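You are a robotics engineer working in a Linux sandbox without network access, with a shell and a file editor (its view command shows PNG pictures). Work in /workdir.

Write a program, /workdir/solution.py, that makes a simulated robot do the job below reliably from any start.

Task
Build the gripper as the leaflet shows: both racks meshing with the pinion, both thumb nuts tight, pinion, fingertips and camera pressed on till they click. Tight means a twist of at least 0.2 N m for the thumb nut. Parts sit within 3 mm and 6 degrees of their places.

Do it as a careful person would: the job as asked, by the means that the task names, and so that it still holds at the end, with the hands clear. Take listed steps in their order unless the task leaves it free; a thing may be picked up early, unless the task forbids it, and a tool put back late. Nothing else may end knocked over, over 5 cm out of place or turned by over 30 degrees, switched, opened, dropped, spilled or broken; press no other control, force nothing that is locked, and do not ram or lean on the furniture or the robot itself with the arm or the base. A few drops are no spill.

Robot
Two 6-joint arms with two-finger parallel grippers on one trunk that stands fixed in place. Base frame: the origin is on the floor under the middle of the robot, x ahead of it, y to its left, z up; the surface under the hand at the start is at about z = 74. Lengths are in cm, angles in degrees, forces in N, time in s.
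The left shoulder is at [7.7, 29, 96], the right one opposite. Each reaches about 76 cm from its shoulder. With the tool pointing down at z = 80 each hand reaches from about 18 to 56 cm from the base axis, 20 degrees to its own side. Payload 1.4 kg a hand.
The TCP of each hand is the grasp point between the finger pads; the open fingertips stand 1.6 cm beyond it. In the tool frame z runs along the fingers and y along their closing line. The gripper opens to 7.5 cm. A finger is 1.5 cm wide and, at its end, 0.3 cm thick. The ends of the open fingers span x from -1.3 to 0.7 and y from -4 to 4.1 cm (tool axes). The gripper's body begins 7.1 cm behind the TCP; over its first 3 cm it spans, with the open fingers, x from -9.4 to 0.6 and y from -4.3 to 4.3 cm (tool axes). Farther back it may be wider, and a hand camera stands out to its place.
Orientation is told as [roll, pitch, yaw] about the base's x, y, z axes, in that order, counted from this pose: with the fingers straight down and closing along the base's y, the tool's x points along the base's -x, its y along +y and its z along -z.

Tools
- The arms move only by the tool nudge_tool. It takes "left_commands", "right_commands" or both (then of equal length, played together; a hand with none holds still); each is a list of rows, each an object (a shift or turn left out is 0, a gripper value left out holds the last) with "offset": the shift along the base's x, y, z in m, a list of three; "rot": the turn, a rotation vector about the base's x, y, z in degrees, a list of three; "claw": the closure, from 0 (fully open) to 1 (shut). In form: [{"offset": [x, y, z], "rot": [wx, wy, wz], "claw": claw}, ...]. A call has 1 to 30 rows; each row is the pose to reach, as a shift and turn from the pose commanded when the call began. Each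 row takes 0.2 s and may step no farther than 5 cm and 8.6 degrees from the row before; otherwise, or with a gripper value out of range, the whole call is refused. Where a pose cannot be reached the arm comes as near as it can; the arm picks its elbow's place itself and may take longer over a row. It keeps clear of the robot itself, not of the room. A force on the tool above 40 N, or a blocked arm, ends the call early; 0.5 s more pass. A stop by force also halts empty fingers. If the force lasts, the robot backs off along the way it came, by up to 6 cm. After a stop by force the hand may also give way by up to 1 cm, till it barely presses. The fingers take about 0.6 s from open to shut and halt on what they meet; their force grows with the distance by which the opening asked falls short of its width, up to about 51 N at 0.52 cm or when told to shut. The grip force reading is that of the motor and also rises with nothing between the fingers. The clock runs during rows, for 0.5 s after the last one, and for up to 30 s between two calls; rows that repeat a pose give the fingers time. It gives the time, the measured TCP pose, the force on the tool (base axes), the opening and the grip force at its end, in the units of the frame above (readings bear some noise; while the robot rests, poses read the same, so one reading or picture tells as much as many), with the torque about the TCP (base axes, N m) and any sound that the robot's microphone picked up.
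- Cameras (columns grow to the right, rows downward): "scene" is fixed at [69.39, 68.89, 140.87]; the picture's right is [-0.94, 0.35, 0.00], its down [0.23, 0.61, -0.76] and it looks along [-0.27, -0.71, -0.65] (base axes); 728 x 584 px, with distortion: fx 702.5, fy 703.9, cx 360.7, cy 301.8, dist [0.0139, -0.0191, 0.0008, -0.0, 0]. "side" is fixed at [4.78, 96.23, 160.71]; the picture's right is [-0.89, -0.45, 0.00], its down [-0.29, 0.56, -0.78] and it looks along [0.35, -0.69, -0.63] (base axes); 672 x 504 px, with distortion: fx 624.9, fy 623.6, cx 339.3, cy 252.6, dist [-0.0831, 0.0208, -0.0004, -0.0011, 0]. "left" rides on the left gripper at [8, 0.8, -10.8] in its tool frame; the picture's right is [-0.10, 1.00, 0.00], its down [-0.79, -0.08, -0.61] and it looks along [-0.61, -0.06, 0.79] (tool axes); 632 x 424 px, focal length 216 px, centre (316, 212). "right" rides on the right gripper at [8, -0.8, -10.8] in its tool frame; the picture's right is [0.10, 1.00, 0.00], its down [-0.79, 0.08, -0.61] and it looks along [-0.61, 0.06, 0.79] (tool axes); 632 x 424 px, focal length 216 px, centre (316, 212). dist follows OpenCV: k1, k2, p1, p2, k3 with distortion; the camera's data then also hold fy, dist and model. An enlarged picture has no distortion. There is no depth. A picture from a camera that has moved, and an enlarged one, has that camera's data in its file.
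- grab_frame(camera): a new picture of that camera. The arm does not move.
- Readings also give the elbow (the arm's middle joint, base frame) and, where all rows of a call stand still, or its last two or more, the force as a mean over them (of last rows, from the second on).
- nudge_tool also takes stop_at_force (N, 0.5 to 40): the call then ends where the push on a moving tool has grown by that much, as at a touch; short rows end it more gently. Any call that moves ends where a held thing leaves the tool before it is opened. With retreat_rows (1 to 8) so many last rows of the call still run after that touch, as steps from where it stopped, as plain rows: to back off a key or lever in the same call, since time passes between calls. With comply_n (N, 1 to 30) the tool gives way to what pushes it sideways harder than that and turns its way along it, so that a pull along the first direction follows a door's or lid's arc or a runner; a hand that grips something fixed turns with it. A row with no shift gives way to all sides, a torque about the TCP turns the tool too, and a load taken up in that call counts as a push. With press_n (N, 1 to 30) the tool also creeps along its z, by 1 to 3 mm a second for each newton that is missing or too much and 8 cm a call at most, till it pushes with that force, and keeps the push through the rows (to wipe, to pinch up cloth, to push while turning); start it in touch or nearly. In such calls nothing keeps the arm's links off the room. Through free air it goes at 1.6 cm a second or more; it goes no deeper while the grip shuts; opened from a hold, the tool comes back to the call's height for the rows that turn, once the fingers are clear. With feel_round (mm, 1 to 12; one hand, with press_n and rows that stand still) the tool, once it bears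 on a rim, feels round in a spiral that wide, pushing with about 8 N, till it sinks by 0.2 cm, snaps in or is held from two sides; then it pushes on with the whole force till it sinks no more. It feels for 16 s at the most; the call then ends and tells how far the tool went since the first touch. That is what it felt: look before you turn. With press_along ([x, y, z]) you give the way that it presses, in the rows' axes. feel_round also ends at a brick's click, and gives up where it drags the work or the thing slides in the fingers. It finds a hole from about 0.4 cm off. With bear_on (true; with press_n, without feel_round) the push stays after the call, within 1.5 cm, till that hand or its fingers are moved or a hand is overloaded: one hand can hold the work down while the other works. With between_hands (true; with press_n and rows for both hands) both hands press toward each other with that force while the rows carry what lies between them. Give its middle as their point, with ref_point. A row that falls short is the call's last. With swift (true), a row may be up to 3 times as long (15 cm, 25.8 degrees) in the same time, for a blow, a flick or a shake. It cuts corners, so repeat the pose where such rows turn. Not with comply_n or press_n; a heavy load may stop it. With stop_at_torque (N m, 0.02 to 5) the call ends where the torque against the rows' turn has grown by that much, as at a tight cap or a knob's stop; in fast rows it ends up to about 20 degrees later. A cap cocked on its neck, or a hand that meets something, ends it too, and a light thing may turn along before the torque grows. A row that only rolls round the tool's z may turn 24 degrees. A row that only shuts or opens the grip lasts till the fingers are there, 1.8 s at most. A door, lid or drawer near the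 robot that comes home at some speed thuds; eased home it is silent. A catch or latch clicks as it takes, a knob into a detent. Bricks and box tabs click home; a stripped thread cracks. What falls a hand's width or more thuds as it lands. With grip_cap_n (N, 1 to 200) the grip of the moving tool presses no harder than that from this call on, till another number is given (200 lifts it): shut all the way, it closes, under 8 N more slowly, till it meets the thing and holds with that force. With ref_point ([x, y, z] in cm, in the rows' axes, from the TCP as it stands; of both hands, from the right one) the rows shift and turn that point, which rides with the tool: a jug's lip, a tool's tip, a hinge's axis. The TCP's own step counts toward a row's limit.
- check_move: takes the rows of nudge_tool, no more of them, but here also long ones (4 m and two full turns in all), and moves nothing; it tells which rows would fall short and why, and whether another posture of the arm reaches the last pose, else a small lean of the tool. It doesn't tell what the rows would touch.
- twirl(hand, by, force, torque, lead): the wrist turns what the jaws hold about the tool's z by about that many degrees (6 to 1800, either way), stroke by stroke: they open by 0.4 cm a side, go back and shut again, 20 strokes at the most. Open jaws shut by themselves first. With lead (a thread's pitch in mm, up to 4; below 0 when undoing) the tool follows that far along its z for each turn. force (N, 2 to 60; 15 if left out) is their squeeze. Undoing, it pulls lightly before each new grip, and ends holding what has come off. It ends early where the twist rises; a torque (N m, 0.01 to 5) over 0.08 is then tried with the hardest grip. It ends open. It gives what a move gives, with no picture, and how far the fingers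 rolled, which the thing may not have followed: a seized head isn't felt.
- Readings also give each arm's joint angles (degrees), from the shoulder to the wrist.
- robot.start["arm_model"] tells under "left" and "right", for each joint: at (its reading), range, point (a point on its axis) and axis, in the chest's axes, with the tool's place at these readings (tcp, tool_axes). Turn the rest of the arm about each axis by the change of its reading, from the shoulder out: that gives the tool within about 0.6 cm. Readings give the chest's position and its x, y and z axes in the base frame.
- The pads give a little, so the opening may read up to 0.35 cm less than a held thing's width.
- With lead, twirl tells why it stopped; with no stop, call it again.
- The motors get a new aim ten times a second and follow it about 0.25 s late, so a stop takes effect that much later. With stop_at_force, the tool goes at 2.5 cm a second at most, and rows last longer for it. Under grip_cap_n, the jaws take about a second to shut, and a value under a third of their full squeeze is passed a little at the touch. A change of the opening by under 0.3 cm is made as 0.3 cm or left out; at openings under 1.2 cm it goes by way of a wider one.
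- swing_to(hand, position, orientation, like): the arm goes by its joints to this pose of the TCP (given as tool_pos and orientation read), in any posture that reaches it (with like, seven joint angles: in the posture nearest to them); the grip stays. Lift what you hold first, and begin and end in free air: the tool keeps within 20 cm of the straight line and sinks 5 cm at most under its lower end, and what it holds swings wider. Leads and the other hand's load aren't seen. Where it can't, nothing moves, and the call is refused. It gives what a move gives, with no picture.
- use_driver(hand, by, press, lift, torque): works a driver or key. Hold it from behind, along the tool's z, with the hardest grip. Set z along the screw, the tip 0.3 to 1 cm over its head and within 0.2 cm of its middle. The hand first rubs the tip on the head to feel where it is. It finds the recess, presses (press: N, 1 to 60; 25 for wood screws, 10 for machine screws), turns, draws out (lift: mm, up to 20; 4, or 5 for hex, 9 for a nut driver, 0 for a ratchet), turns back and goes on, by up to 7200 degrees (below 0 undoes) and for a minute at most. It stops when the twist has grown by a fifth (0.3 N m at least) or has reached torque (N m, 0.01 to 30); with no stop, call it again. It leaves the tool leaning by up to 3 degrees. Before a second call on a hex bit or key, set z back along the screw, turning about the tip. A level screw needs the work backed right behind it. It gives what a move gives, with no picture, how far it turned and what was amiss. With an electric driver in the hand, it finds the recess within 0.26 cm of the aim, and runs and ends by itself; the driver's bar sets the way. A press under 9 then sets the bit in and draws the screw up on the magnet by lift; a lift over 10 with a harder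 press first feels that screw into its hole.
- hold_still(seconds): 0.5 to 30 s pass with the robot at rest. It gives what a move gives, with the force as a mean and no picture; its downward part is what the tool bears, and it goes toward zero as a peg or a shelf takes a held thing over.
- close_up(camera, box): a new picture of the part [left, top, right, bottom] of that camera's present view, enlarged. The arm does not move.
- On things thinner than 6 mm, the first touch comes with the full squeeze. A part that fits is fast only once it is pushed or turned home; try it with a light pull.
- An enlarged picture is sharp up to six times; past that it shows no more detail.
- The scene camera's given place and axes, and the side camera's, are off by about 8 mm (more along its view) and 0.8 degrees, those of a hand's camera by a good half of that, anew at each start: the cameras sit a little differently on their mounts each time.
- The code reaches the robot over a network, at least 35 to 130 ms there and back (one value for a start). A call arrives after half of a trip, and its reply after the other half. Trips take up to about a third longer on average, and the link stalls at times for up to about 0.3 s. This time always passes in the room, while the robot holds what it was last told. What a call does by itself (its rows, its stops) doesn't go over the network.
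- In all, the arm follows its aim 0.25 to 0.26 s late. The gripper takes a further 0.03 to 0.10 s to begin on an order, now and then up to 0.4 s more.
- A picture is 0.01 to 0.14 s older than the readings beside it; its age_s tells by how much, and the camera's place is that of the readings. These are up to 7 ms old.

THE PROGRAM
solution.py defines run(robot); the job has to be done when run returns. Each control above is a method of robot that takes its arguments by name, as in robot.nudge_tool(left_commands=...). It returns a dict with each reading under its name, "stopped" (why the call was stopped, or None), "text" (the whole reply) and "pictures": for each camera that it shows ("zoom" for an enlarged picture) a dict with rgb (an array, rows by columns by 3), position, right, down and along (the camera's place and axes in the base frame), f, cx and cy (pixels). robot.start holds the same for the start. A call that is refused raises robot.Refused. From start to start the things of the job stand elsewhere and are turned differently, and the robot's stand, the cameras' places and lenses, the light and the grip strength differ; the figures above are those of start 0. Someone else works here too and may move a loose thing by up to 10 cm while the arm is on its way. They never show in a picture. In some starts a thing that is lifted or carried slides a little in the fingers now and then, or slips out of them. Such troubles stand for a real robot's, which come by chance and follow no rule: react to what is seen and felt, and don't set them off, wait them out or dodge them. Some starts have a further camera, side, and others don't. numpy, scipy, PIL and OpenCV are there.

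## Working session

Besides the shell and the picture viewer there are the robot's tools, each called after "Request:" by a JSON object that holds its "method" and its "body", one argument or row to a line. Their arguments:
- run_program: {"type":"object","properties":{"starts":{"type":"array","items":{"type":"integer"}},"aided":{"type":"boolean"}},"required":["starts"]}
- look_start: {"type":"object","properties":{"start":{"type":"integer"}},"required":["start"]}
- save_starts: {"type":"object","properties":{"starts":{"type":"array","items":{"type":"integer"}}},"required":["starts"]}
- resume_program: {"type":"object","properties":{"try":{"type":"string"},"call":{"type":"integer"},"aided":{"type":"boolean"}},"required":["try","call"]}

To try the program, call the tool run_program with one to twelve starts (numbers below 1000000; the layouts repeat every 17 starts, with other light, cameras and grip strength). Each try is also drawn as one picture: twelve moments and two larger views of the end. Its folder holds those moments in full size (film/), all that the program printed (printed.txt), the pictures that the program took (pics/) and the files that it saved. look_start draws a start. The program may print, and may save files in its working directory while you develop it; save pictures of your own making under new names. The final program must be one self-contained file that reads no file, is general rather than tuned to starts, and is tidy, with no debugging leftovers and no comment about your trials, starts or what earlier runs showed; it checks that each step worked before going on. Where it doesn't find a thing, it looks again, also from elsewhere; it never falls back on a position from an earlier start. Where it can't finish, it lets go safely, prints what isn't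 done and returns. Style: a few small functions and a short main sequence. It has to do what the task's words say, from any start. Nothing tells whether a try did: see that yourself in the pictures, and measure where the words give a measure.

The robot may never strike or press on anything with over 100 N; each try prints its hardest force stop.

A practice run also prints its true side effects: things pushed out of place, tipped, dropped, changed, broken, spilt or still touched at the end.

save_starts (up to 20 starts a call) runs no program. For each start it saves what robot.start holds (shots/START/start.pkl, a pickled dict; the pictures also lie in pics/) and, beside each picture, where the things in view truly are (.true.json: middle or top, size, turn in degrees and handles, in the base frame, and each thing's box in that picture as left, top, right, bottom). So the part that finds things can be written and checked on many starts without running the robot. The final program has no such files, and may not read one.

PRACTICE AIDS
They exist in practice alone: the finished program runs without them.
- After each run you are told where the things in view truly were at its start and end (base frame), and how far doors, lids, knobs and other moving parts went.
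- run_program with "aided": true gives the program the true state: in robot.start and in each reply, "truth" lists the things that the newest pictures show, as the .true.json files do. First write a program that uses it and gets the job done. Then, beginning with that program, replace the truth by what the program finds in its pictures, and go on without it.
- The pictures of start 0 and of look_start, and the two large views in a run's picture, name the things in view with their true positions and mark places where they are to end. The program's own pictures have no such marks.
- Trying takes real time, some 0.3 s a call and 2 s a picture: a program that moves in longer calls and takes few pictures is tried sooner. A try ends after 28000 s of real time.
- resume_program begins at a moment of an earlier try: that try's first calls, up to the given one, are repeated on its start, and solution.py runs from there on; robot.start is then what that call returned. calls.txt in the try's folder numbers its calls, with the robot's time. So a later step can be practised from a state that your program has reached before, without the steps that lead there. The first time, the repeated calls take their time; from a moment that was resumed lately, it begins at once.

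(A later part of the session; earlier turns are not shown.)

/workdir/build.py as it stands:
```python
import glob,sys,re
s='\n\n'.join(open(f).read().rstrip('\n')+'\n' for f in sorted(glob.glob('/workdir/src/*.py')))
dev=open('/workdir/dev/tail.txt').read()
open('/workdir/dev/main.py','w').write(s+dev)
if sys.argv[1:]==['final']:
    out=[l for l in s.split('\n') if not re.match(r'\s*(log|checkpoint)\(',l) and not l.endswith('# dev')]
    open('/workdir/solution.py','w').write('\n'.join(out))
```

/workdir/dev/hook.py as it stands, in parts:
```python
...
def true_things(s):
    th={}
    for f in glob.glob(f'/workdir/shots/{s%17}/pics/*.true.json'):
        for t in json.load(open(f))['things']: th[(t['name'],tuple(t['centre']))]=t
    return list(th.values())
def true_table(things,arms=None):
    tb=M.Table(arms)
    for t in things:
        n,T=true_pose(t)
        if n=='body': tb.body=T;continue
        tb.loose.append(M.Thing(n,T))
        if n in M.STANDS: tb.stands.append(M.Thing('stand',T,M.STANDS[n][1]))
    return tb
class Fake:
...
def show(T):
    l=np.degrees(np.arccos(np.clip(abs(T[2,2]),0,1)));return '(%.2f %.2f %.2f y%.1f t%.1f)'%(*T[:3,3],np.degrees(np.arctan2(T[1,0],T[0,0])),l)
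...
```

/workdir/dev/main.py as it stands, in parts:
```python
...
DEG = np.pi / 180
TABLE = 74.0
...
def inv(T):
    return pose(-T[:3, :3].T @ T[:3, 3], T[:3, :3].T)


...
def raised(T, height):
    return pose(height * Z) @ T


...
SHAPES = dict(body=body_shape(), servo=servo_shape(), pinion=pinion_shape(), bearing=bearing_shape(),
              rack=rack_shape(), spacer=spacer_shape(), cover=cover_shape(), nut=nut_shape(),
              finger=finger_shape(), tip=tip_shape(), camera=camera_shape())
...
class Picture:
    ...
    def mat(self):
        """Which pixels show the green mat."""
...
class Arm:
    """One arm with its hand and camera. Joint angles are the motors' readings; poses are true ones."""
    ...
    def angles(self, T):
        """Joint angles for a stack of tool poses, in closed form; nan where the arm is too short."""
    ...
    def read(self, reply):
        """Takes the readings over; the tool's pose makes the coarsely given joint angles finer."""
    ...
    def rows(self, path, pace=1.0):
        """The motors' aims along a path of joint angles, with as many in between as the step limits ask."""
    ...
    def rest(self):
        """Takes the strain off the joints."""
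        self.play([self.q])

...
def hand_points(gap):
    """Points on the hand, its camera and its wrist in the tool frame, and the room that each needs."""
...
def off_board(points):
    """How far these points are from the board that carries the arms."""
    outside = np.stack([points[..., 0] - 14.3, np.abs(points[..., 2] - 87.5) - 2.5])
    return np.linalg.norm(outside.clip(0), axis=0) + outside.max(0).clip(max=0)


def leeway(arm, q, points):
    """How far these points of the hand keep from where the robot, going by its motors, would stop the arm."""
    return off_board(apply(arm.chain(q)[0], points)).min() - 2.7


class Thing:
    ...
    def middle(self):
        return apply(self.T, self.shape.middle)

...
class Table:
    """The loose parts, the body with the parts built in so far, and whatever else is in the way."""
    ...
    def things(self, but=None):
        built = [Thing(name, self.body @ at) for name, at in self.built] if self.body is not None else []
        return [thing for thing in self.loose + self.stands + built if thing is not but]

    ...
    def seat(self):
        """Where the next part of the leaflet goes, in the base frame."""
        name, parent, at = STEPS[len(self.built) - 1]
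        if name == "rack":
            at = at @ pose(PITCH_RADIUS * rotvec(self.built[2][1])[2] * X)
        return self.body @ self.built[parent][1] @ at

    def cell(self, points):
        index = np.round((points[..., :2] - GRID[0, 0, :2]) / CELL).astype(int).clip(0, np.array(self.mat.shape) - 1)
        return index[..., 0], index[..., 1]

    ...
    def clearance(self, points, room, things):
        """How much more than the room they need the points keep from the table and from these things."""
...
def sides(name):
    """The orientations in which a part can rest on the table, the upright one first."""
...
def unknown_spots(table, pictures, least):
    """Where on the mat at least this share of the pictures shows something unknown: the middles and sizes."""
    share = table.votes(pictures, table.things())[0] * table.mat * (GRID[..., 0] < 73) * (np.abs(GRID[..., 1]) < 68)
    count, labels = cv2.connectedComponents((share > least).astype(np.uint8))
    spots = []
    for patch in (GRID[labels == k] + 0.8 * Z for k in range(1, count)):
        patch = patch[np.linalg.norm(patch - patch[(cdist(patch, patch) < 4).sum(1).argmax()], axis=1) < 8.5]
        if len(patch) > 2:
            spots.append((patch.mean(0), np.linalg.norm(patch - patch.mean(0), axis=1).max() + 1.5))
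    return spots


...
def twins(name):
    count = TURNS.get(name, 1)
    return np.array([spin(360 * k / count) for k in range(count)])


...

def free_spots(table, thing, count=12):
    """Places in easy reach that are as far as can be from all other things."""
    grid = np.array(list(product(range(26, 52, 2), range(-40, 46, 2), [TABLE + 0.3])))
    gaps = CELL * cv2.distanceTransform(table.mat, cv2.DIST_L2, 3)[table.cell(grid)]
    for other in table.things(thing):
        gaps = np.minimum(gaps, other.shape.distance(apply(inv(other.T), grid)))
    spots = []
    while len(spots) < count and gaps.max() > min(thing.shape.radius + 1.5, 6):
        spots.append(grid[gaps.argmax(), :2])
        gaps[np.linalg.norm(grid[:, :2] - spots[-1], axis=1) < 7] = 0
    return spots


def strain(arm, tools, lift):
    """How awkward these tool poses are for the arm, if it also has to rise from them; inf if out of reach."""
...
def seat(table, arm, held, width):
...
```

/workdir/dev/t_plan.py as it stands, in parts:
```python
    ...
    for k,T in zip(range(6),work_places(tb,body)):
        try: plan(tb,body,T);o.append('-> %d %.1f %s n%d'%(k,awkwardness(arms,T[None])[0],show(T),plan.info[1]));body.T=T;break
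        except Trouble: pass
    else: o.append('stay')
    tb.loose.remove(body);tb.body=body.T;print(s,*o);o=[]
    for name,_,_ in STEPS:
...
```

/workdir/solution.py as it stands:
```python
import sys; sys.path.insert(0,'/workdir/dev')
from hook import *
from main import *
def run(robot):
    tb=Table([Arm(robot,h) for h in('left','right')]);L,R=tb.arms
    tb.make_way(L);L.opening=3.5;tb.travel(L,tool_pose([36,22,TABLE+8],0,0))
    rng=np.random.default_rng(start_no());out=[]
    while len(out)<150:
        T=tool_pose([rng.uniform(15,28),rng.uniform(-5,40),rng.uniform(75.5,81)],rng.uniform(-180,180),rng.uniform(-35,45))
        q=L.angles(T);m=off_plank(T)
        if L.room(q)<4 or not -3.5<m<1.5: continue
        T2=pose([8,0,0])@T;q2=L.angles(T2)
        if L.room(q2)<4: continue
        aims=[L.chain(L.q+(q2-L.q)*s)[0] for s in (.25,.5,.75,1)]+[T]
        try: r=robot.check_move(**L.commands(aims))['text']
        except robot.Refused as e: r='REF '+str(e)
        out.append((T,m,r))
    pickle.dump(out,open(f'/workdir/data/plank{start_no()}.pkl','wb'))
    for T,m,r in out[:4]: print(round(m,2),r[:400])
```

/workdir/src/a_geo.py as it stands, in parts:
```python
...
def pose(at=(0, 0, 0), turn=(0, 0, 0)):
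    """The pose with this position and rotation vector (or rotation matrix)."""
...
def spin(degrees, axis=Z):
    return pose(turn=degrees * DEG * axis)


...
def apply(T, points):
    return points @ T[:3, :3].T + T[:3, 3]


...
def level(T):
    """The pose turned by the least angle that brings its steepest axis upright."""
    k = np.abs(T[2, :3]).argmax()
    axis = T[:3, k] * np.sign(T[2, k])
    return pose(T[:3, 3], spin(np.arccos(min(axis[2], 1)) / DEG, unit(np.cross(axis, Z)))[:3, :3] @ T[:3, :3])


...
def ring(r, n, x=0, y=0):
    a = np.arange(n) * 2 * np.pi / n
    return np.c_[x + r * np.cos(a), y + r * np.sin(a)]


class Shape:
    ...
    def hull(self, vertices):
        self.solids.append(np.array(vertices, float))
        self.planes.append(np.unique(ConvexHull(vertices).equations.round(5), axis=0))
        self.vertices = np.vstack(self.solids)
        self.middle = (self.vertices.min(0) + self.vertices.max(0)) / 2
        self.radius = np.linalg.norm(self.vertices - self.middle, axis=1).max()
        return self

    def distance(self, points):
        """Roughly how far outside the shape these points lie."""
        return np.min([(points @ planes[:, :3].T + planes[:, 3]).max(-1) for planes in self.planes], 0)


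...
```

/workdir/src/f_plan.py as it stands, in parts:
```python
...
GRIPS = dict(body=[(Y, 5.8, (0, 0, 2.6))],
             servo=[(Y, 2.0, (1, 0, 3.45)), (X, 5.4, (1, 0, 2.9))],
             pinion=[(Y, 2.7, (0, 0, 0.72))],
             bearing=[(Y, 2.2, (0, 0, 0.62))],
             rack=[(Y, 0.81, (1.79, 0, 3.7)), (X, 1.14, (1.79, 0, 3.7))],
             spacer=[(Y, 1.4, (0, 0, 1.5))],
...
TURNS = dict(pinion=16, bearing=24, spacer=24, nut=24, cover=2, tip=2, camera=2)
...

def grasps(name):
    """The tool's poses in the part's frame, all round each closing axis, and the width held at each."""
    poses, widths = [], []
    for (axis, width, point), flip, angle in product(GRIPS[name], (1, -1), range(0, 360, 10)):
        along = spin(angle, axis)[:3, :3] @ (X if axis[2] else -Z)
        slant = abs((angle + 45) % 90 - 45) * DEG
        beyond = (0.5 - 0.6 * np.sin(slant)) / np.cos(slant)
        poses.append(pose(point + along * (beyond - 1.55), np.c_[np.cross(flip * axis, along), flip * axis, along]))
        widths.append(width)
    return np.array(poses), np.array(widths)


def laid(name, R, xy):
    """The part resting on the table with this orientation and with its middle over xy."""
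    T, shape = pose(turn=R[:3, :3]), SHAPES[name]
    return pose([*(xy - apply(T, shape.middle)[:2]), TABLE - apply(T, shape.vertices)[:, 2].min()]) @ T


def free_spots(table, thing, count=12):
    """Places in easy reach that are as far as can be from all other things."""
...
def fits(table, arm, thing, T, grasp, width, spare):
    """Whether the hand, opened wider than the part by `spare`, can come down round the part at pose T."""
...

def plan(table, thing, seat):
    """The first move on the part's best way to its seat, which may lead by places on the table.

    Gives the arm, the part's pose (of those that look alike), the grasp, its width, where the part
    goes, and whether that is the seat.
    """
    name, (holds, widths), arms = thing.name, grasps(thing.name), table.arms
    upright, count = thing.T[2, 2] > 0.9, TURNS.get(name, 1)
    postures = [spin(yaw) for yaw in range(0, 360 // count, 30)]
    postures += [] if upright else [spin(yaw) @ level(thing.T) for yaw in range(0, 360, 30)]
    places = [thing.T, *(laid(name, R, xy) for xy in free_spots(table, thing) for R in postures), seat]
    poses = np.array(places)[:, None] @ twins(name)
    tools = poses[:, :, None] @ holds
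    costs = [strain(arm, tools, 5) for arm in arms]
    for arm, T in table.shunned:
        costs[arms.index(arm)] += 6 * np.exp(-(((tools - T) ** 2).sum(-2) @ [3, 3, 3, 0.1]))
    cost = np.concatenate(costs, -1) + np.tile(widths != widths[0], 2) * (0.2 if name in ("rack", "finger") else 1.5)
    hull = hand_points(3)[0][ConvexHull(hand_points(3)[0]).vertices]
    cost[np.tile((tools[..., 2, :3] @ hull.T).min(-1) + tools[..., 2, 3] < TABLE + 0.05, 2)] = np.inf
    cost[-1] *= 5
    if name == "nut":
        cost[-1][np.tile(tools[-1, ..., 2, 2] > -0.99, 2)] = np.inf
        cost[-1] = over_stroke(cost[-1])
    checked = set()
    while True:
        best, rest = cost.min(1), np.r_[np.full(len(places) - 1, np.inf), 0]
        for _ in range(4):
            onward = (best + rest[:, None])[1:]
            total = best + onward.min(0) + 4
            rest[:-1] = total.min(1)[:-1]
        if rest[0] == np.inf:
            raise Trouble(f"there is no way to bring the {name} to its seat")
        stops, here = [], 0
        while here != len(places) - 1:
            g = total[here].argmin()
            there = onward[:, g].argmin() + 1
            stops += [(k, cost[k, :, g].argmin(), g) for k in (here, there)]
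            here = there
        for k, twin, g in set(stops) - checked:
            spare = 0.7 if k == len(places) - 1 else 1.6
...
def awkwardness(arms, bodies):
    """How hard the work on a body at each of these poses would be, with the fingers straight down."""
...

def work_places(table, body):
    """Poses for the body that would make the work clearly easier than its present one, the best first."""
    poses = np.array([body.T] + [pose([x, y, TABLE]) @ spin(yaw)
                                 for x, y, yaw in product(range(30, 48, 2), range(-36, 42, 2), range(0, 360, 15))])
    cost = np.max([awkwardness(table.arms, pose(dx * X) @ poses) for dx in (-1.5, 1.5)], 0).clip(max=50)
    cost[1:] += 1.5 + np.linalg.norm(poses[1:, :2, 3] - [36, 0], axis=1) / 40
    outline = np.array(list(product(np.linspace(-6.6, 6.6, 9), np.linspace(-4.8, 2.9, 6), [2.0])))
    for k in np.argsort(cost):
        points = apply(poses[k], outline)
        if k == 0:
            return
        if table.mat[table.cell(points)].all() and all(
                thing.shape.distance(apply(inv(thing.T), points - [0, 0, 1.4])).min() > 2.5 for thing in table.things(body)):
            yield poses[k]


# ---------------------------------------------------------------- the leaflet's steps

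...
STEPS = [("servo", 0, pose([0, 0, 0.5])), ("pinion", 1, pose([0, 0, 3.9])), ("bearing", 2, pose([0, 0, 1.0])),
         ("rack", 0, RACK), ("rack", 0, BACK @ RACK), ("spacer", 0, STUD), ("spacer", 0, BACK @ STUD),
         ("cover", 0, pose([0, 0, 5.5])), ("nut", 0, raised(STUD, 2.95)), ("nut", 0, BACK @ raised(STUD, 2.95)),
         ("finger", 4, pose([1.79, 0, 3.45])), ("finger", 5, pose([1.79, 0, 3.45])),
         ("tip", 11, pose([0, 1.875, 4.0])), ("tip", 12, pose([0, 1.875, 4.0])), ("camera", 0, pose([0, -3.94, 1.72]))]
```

```bash
cd /workdir && python3 - <<'E'
def sub(fn,a,b,n=1):
    s=open(fn).read();assert s.count(a)>=1,(fn,a);open(fn,'w').write(s.replace(a,b) if n==0 else s.replace(a,b,n))
F='src/f_plan.py'
s=open(F).read()
a=s.index('def grasps(name):');b=s.index('def laid(')
s=s[:a]+'''@cache
def grasps(name, off_middle):
    """The tool's poses in the part's frame, all round each closing axis; the width held at each, and its cost."""
    poses, widths, costs = [], [], []
    shifts = [(0, 0), *ring(0.5, 4)] if off_middle else [(0, 0)]
    for (axis, width, point), flip, angle, (dx, dz) in product(GRIPS[name], (1, -1), range(0, 360, 10), shifts):
        along = spin(angle, axis)[:3, :3] @ (X if axis[2] else -Z)
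        slant = abs((angle + 45) % 90 - 45) * DEG
        beyond = (0.5 - 0.6 * np.sin(slant)) / np.cos(slant)
        T = pose(point, np.c_[np.cross(flip * axis, along), flip * axis, along]) @ pose([dx, 0, dz + beyond - 1.55])
        if SHAPES[name].distance(apply(T, np.array([[-0.2, 0, 1.1]]))) < 0.1 or dx == dz == 0:
            poses.append(T)
            widths.append(width)
            costs.append(4 * np.hypot(dx, dz) + (width != widths[0]) * (0.2 if name in ("rack", "finger") else 1.5))
    return np.array(poses), np.array(widths), np.array(costs)


'''+s[b:]
open(F,'w').write(s)
sub(F,"def plan(table, thing, seat):","def plan(table, thing, seat, off_middle=False):")
sub(F,'''    name, (holds, widths), arms = thing.name, grasps(thing.name), table.arms
    upright, count = thing.T[2, 2] > 0.9, TURNS.get(name, 1)
    postures = [spin(yaw) for yaw in range(0, 360 // count, 30)]
    postures += [] if upright else [spin(yaw) @ level(thing.T) for yaw in range(0, 360, 30)]
    places = [thing.T, *(laid(name, R, xy) for xy in free_spots(table, thing) for R in postures), seat]
''','''    name, (holds, widths, extra), arms = thing.name, grasps(thing.name, off_middle), table.arms
    between = [side for side in sides(name)[1:] if thing.T[2, 2] - 0.1 < side[2, 2] < 0.45]
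    postures = [spin(yaw) for yaw in range(0, 360 // TURNS.get(name, 1), 30)]
    postures += [spin(yaw) @ side for side in between for yaw in range(0, 360, 30)]
    spots = free_spots(table, thing, 4 if off_middle or len(between) > 2 else 10)
    places = [thing.T, *(laid(name, R, xy) for xy in spots for R in postures), seat]
''')
sub(F,''' + np.tile(widths != widths[0], 2) * (0.2 if name in ("rack", "finger") else 1.5)''',' + np.tile(extra, 2)')
sub(F,'''        if rest[0] == np.inf:
''','''        if rest[0] == np.inf and not off_middle:
            return plan(table, thing, seat, True)
        if rest[0] == np.inf:
''')
sub(F,'''    cost[np.tile((tools[..., 2, :3] @ hull.T).min(-1) + tools[..., 2, 3] < TABLE + 0.05, 2)] = np.inf
''','''    lowest = np.array([(rows[..., :3] @ hull.T).min(-1) + rows[..., 3] for rows in tools[..., 2, :]])
    cost[np.tile(lowest < TABLE + 0.05, 2)] = np.inf
''')
E
python3 build.py && cd dev && (python3 t_plan.py 2 7 > /tmp/a.txt 2>&1 & python3 t_plan.py 10 4 > /tmp/b.txt 2>&1; wait); cat /tmp/a.txt /tmp/b.txt
```

```text
2 2.5 (41.45 6.32 74.00 y95.0 t0.0) -> 0 0.0 (38.00 2.00 74.00 y60.0 t0.0) n1
    ser 2:2, pin 1:0, bea 1:0, rac 1:0, rac 1:0, spa 1:0, spa 1:0, cov 1:1, nut 1:0, nut 1:0, fin 1:0, fin 1:0, tip 3:6, tip FAIL(18,-4), cam 2:5 22s
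7 0.0 (38.17 20.04 74.00 y119.0 t0.0) stay
    ser 1:0, pin 1:0, bea 1:0, rac 1:0, rac 1:2, spa 1:0, spa 1:0, cov 1:0, nut 1:0, nut 2:0, fin 1:1, fin 2:12, tip 2:15, tip 2:19, camera FAIL(46,32) 19s
10 inf (33.10 25.71 74.00 y-71.0 t0.0) -> 0 0.0 (36.00 -8.00 74.00 y180.0 t0.0) n1
    ser 1:1, pin 1:0, bea 1:0, rac 1:0, rac 2:2, spa 2:4, spa 1:1, cov 1:0, nut 2:1, nut 2:0, fin 1:2, fin 2:4, tip 3:5, tip FAIL(20,-1), cam 3:5 22s
4 0.0 (40.92 17.15 74.00 y5.0 t0.0) stay
    ser 1:0, pin 1:6, bea 1:0, rac 1:0, rac 1:6, spa 1:1, spa 1:0, cov 1:3, nut 1:0, nut 2:4, fin 1:0, fin 2:1, tip 3:5, tip 3:11, cam 3:5 19s
```

```bash
cd /workdir && python3 - <<'E'
def sub(fn,a,b,n=1):
    s=open(fn).read();assert s.count(a)>=1,(fn,a);open(fn,'w').write(s.replace(a,b) if n==0 else s.replace(a,b,n))
F='src/f_plan.py'
sub(F,'''def free_spots(table, thing, count=12):
    """Places in easy reach that are as far as can be from all other things."""
    grid = np.array(list(product(range(26, 52, 2), range(-40, 46, 2), [TABLE + 0.3])))''','''def free_spots(table, thing, count=12):
    """Places in easy reach, spread over the table, with as much room round them as can be had."""
    grid = np.array(list(product(np.arange(26, 52, 1.5), np.arange(-42, 46, 1.5), [TABLE + 0.3])))''')
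sub(F,'''    spots = []
    while len(spots) < count and gaps.max() > min(thing.shape.radius + 1.5, 6):
        spots.append(grid[gaps.argmax(), :2])
        gaps[np.linalg.norm(grid[:, :2] - spots[-1], axis=1) < 7] = 0
    return spots''','''    spots = []
    for near in list(product((32, 44), (0, 28, -28, 14, -14, 40)))[::12 // count]:
        merit = gaps.clip(max=10) - 0.4 * np.linalg.norm(grid[:, :2] - near, axis=1)
        if gaps.max() > min(thing.shape.radius + 1.5, 6):
            spots.append(grid[np.where(gaps > min(thing.shape.radius + 1.5, 6), merit, -99).argmax(), :2])
            gaps[np.linalg.norm(grid[:, :2] - spots[-1], axis=1) < 5] = 0
    return spots''')
sub(F,"list(product((32, 44), (0, 28, -28, 14, -14, 40)))[::12 // count]:","[(34, 0), (34, 28), (34, -28), (44, 14), (44, -14), (32, 14), (32, -14), (45, 30), (45, -30), (44, 0), (34, 42)][:count]:")
sub(F,"count=12","count=11")
sub(F,"4 if off_middle or len(between) > 2 else 10","5 if off_middle or len(between) > 2 else 11")
E
python3 build.py && cd dev && cat > t_plan4.py <<'E'
from hook import *
from main import *
for s,name,xy in((2,'tip',(18,-4)),(10,'tip',(20,-1))):
    arms=[Arm(Fake(s),h) for h in('left','right')];tb=true_table(true_things(s),arms)
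    tb.loose=[t for t in tb.loose if t.name in('tip','camera')]
    th=min((t for t in tb.loose if t.name==name),key=lambda t:np.linalg.norm(t.middle[:2]-xy));print(s,name,show(th.T),th.T[:3,2])
    H,W,C=grasps(name,True);print(len(H))
    for arm in arms[:1]:
        for w in twins(name):
            for g,wd,ex in zip(H,W,C):
                T=th.T@w@g
                if abs(T[2,1])>.15 or T[2,2]>-.47: continue
                q=arm.angles(T);p,room=hand_points(wd+1.6);c=strain(arm,T[None],5)[0]
                if c<9 and w[0,0]>0 and off_board(apply(T,p)).min()>2.5 and tb.clearance(apply(T,p),room,tb.things(th))>-.1: print(' ',arm.side,wd,'%.1f'%ex,'lean %.0f'%(np.degrees(np.arccos(-T[2,2]))*np.sign(-T[2,0])),T[:3,3].round(1),'c %.1f'%c,'leeway',[round(float(leeway(arm,arm.angles(raised(T,u)),p)),1) for u in(0,2.4,4.8)],'clear %.2f'%tb.clearance(apply(T,p),room,tb.things(th)),'self %.2f'%th.shape.distance(apply(g,hand_points(wd+.2)[0])).min())
E
python3 t_plan4.py; python3 t_plan.py 7
```

```text
2 tip (18.73 -3.87 74.75 y-155.0 t90.0) [-0.91 -0.42  0.  ]
1080
  left 2.28 2.0 lean -40 [18.6 -3.9 76.2] c 2.0 leeway [0.4, 1.0, 1.5] clear 0.05 self 0.09
10 tip (19.05 -1.39 74.75 y4.0 t90.0) [1.   0.07 0.  ]
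1080
  left 2.28 0.0 lean -30 [21.1 -1.2 75.9] c 1.1 leeway [1.2, 1.5, 2.8] clear -0.04 self 0.09
  left 2.28 2.0 lean -30 [20.7 -1.3 76.1] c 1.2 leeway [0.8, 1.2, 2.7] clear 0.21 self 0.09
  left 2.28 2.0 lean -30 [21.4 -1.2 76.3] c 1.0 leeway [1.5, 1.9, 3.3] clear -0.00 self 0.09
  left 2.5 3.5 lean 0 [20.3 -1.8 75.8] c 0.9 leeway [-0.2, -1.4, -1.4] clear 0.25 self 0.10
7 0.0 (38.17 20.04 74.00 y119.0 t0.0) stay
    ser 1:0, pin 1:0, bea 1:0, rac 1:0, rac 1:2, spa 1:0, spa 1:0, cov 1:0, nut 1:0, nut 2:0, fin 1:1, fin 2:1, tip 2:5, tip 3:5, cam 3:5 13s
```

```bash
cd /workdir && python3 - <<'E'
F='src/f_plan.py'
s=open(F).read()
a=s.index('def work_places(');b=s.index('# ---------------------------------------------------------------- the leaflet')
s=s[:a]+'''def can_take(table, thing):
    holds, widths, _ = grasps(thing.name, True)
    poses = thing.T @ twins(thing.name)[:12]
    cost = np.array([strain(arm, poses[:, None] @ holds, 5) for arm in table.arms])
    return any(fits(table, table.arms[a], thing, poses[twin], holds[g], widths[g], 1.9)
               for a, twin, g in np.argwhere(cost < np.inf)[np.argsort(cost[cost < np.inf])[:120]])


def leaves_room(table, T):
    """Whether each part can still be taken when the gripper grows at pose T."""
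    trial = Table(table.arms)
    trial.body = T
    for name, _, _ in STEPS:
        near = [thing for thing in table.loose if thing.name == name and np.linalg.norm(thing.middle - T[:3, 3]) < 26]
        if any(not can_take(trial, thing) and can_take(Table(table.arms), thing) for thing in near):
            return False
        trial.built.append((name, inv(T) @ trial.seat()))
    return True


def work_places(table, body):
    """Poses for the body that make the work easy, the best first; its present one counts as somewhat better."""
    poses = np.array([body.T] + [pose([x, y, TABLE]) @ spin(yaw)
                                 for x, y, yaw in product(range(30, 48, 2), range(-36, 42, 2), range(0, 360, 15))])
    cost = np.max([awkwardness(table.arms, pose(dx * X) @ poses) for dx in (-1.5, 1.5)], 0)
    cost[1:] += 1.5 + np.linalg.norm(poses[1:, :2, 3] - [37, 0], axis=1) / 40
    outline = np.array(list(product(np.linspace(-6.6, 6.6, 9), np.linspace(-4.8, 2.9, 6), [0.6])))
    cramped = np.full((1, 3), np.inf)
    for k in np.argsort(cost)[:np.isfinite(cost).sum()]:
        points = apply(poses[k], outline)
        free = k == 0 or table.mat[table.cell(points)].all() and all(
            thing.shape.distance(apply(inv(thing.T), points)).min() > 2.5 for thing in table.things(body))
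        if free and cdist(cramped, [poses[k, :3, 3]]).min() > 2.5:
            if leaves_room(table, poses[k]):
                yield poses[k]
            else:
                cramped = np.vstack([cramped, poses[k, :3, 3]])


'''+s[b:]
open(F,'w').write(s)
s=open('dev/t_plan.py').read()
s=s.replace("        try: plan(tb,body,T)","        if np.all(T==body.T): o.append('stay');break\n        try: plan(tb,body,T)").replace("else: o.append('stay')","else: o.append('STUCK')").replace("print(s,*o)","print(s,*o,'%.0fs'%(time.time()-t0))")
open('dev/t_plan.py','w').write(s)
E
python3 build.py && cd dev && (python3 t_plan.py 0 1 2 3 4 5 6 7 8 > /tmp/a.txt 2>&1 & python3 t_plan.py 9 10 11 12 13 14 15 16 > /tmp/b.txt 2>&1; wait); cat /tmp/a.txt /tmp/b.txt | sed -E 's/[a-z]{3} [12]:[0-3], //g'
```

```text
0 inf (48.80 14.64 74.00 y-6.0 t0.0) -> 0 0.0 (36.00 -24.00 74.00 y0.0 t0.0) n2 19s
    rac 2:4, nut 2:4, tip 2:5, tip 2:5, cam 3:5 23s
1 0.2 (43.17 17.87 74.00 y-23.0 t0.0) stay 17s
    tip 2:5, tip 2:5, cam 3:5 21s
2 2.5 (41.45 6.32 74.00 y95.0 t0.0) -> 0 0.0 (40.00 8.00 74.00 y45.0 t0.0) n1 17s
    tip 2:5, tip 3:12, cam 2:5 23s
3 inf (30.05 -3.17 74.00 y-94.0 t0.0) -> 0 0.0 (32.00 4.00 74.00 y120.0 t0.0) n1 15s
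    tip 2:5, tip 2:5, cam 3:5 17s
4 0.0 (40.92 17.15 74.00 y5.0 t0.0) stay 12s
    pin 1:6, rac 1:6, nut 2:4, tip 3:5, tip 3:11, cam 2:5 14s
5 inf (29.65 16.37 74.00 y-86.0 t0.0) -> 0 0.0 (36.00 2.00 74.00 y-135.0 t0.0) n1 14s
    cov 1:6, tip 3:5, tip 2:5, cam 2:5 16s
6 inf (31.25 6.58 74.00 y-85.0 t0.0) -> 0 0.0 (36.00 2.00 74.00 y-135.0 t0.0) n1 14s
    rac 2:4, nut 2:4, fin 2:4, tip 3:5, tip 2:5, cam 3:5 17s
7 0.0 (38.17 20.04 74.00 y119.0 t0.0) stay 12s
    tip 2:5, tip 3:5, cam 3:5 16s
8 0.0 (37.23 7.25 74.00 y4.0 t0.0) stay 11s
    tip 3:5, tip 2:5, cam 3:5 14s
9 inf (46.37 14.79 74.00 y-66.0 t0.0) -> 0 0.0 (34.00 -6.00 74.00 y15.0 t0.0) n1 17s
    ser 1:4, fin 2:5, tip 3:5, tip 2:6, cam 3:5 20s
10 inf (33.10 25.71 74.00 y-71.0 t0.0) -> 0 0.0 (38.00 -10.00 74.00 y90.0 t0.0) n2 15s
    spa 2:4, tip 3:5, tip 3:7, cam 3:5 18s
11 inf (60.88 5.15 74.00 y1.0 t0.0) -> 0 0.0 (32.00 -2.00 74.00 y90.0 t0.0) n2 16s
    ser 2:8, fin 2:4, tip 2:5, tip 3:5, cam 2:5 19s
12 inf (47.93 14.09 74.00 y-103.0 t0.0) -> 0 0.0 (36.00 4.00 74.00 y-150.0 t0.0) n1 18s
    rac 2:4, spa 1:6, tip 3:5, tip 2:5, cam 3:5 20s
13 inf (52.61 33.28 74.00 y110.0 t0.0) -> 0 0.0 (34.00 -12.00 74.00 y105.0 t0.0) n1 13s
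    tip 3:5, tip 3:5, cam 3:6 16s
14 inf (50.54 20.98 74.00 y-97.0 t0.0) -> 0 0.0 (36.00 0.00 74.00 y-60.0 t0.0) n1 13s
    fin 2:6, tip 2:5, tip 3:8, cam 3:5 15s
15 inf (56.90 15.95 74.00 y0.0 t0.0) -> 0 0.0 (38.00 -6.00 74.00 y-60.0 t0.0) n1 13s
    spa 1:6, cov 1:11, fin 1:4, tip 3:5, tip 3:5, cam 3:5 15s
16 1.3 (39.78 5.84 74.00 y7.0 t0.0) -> 0 0.0 (36.00 4.00 74.00 y30.0 t0.0) n1 14s
    tip 3:5, tip 3:5, cam 2:5 16s
```

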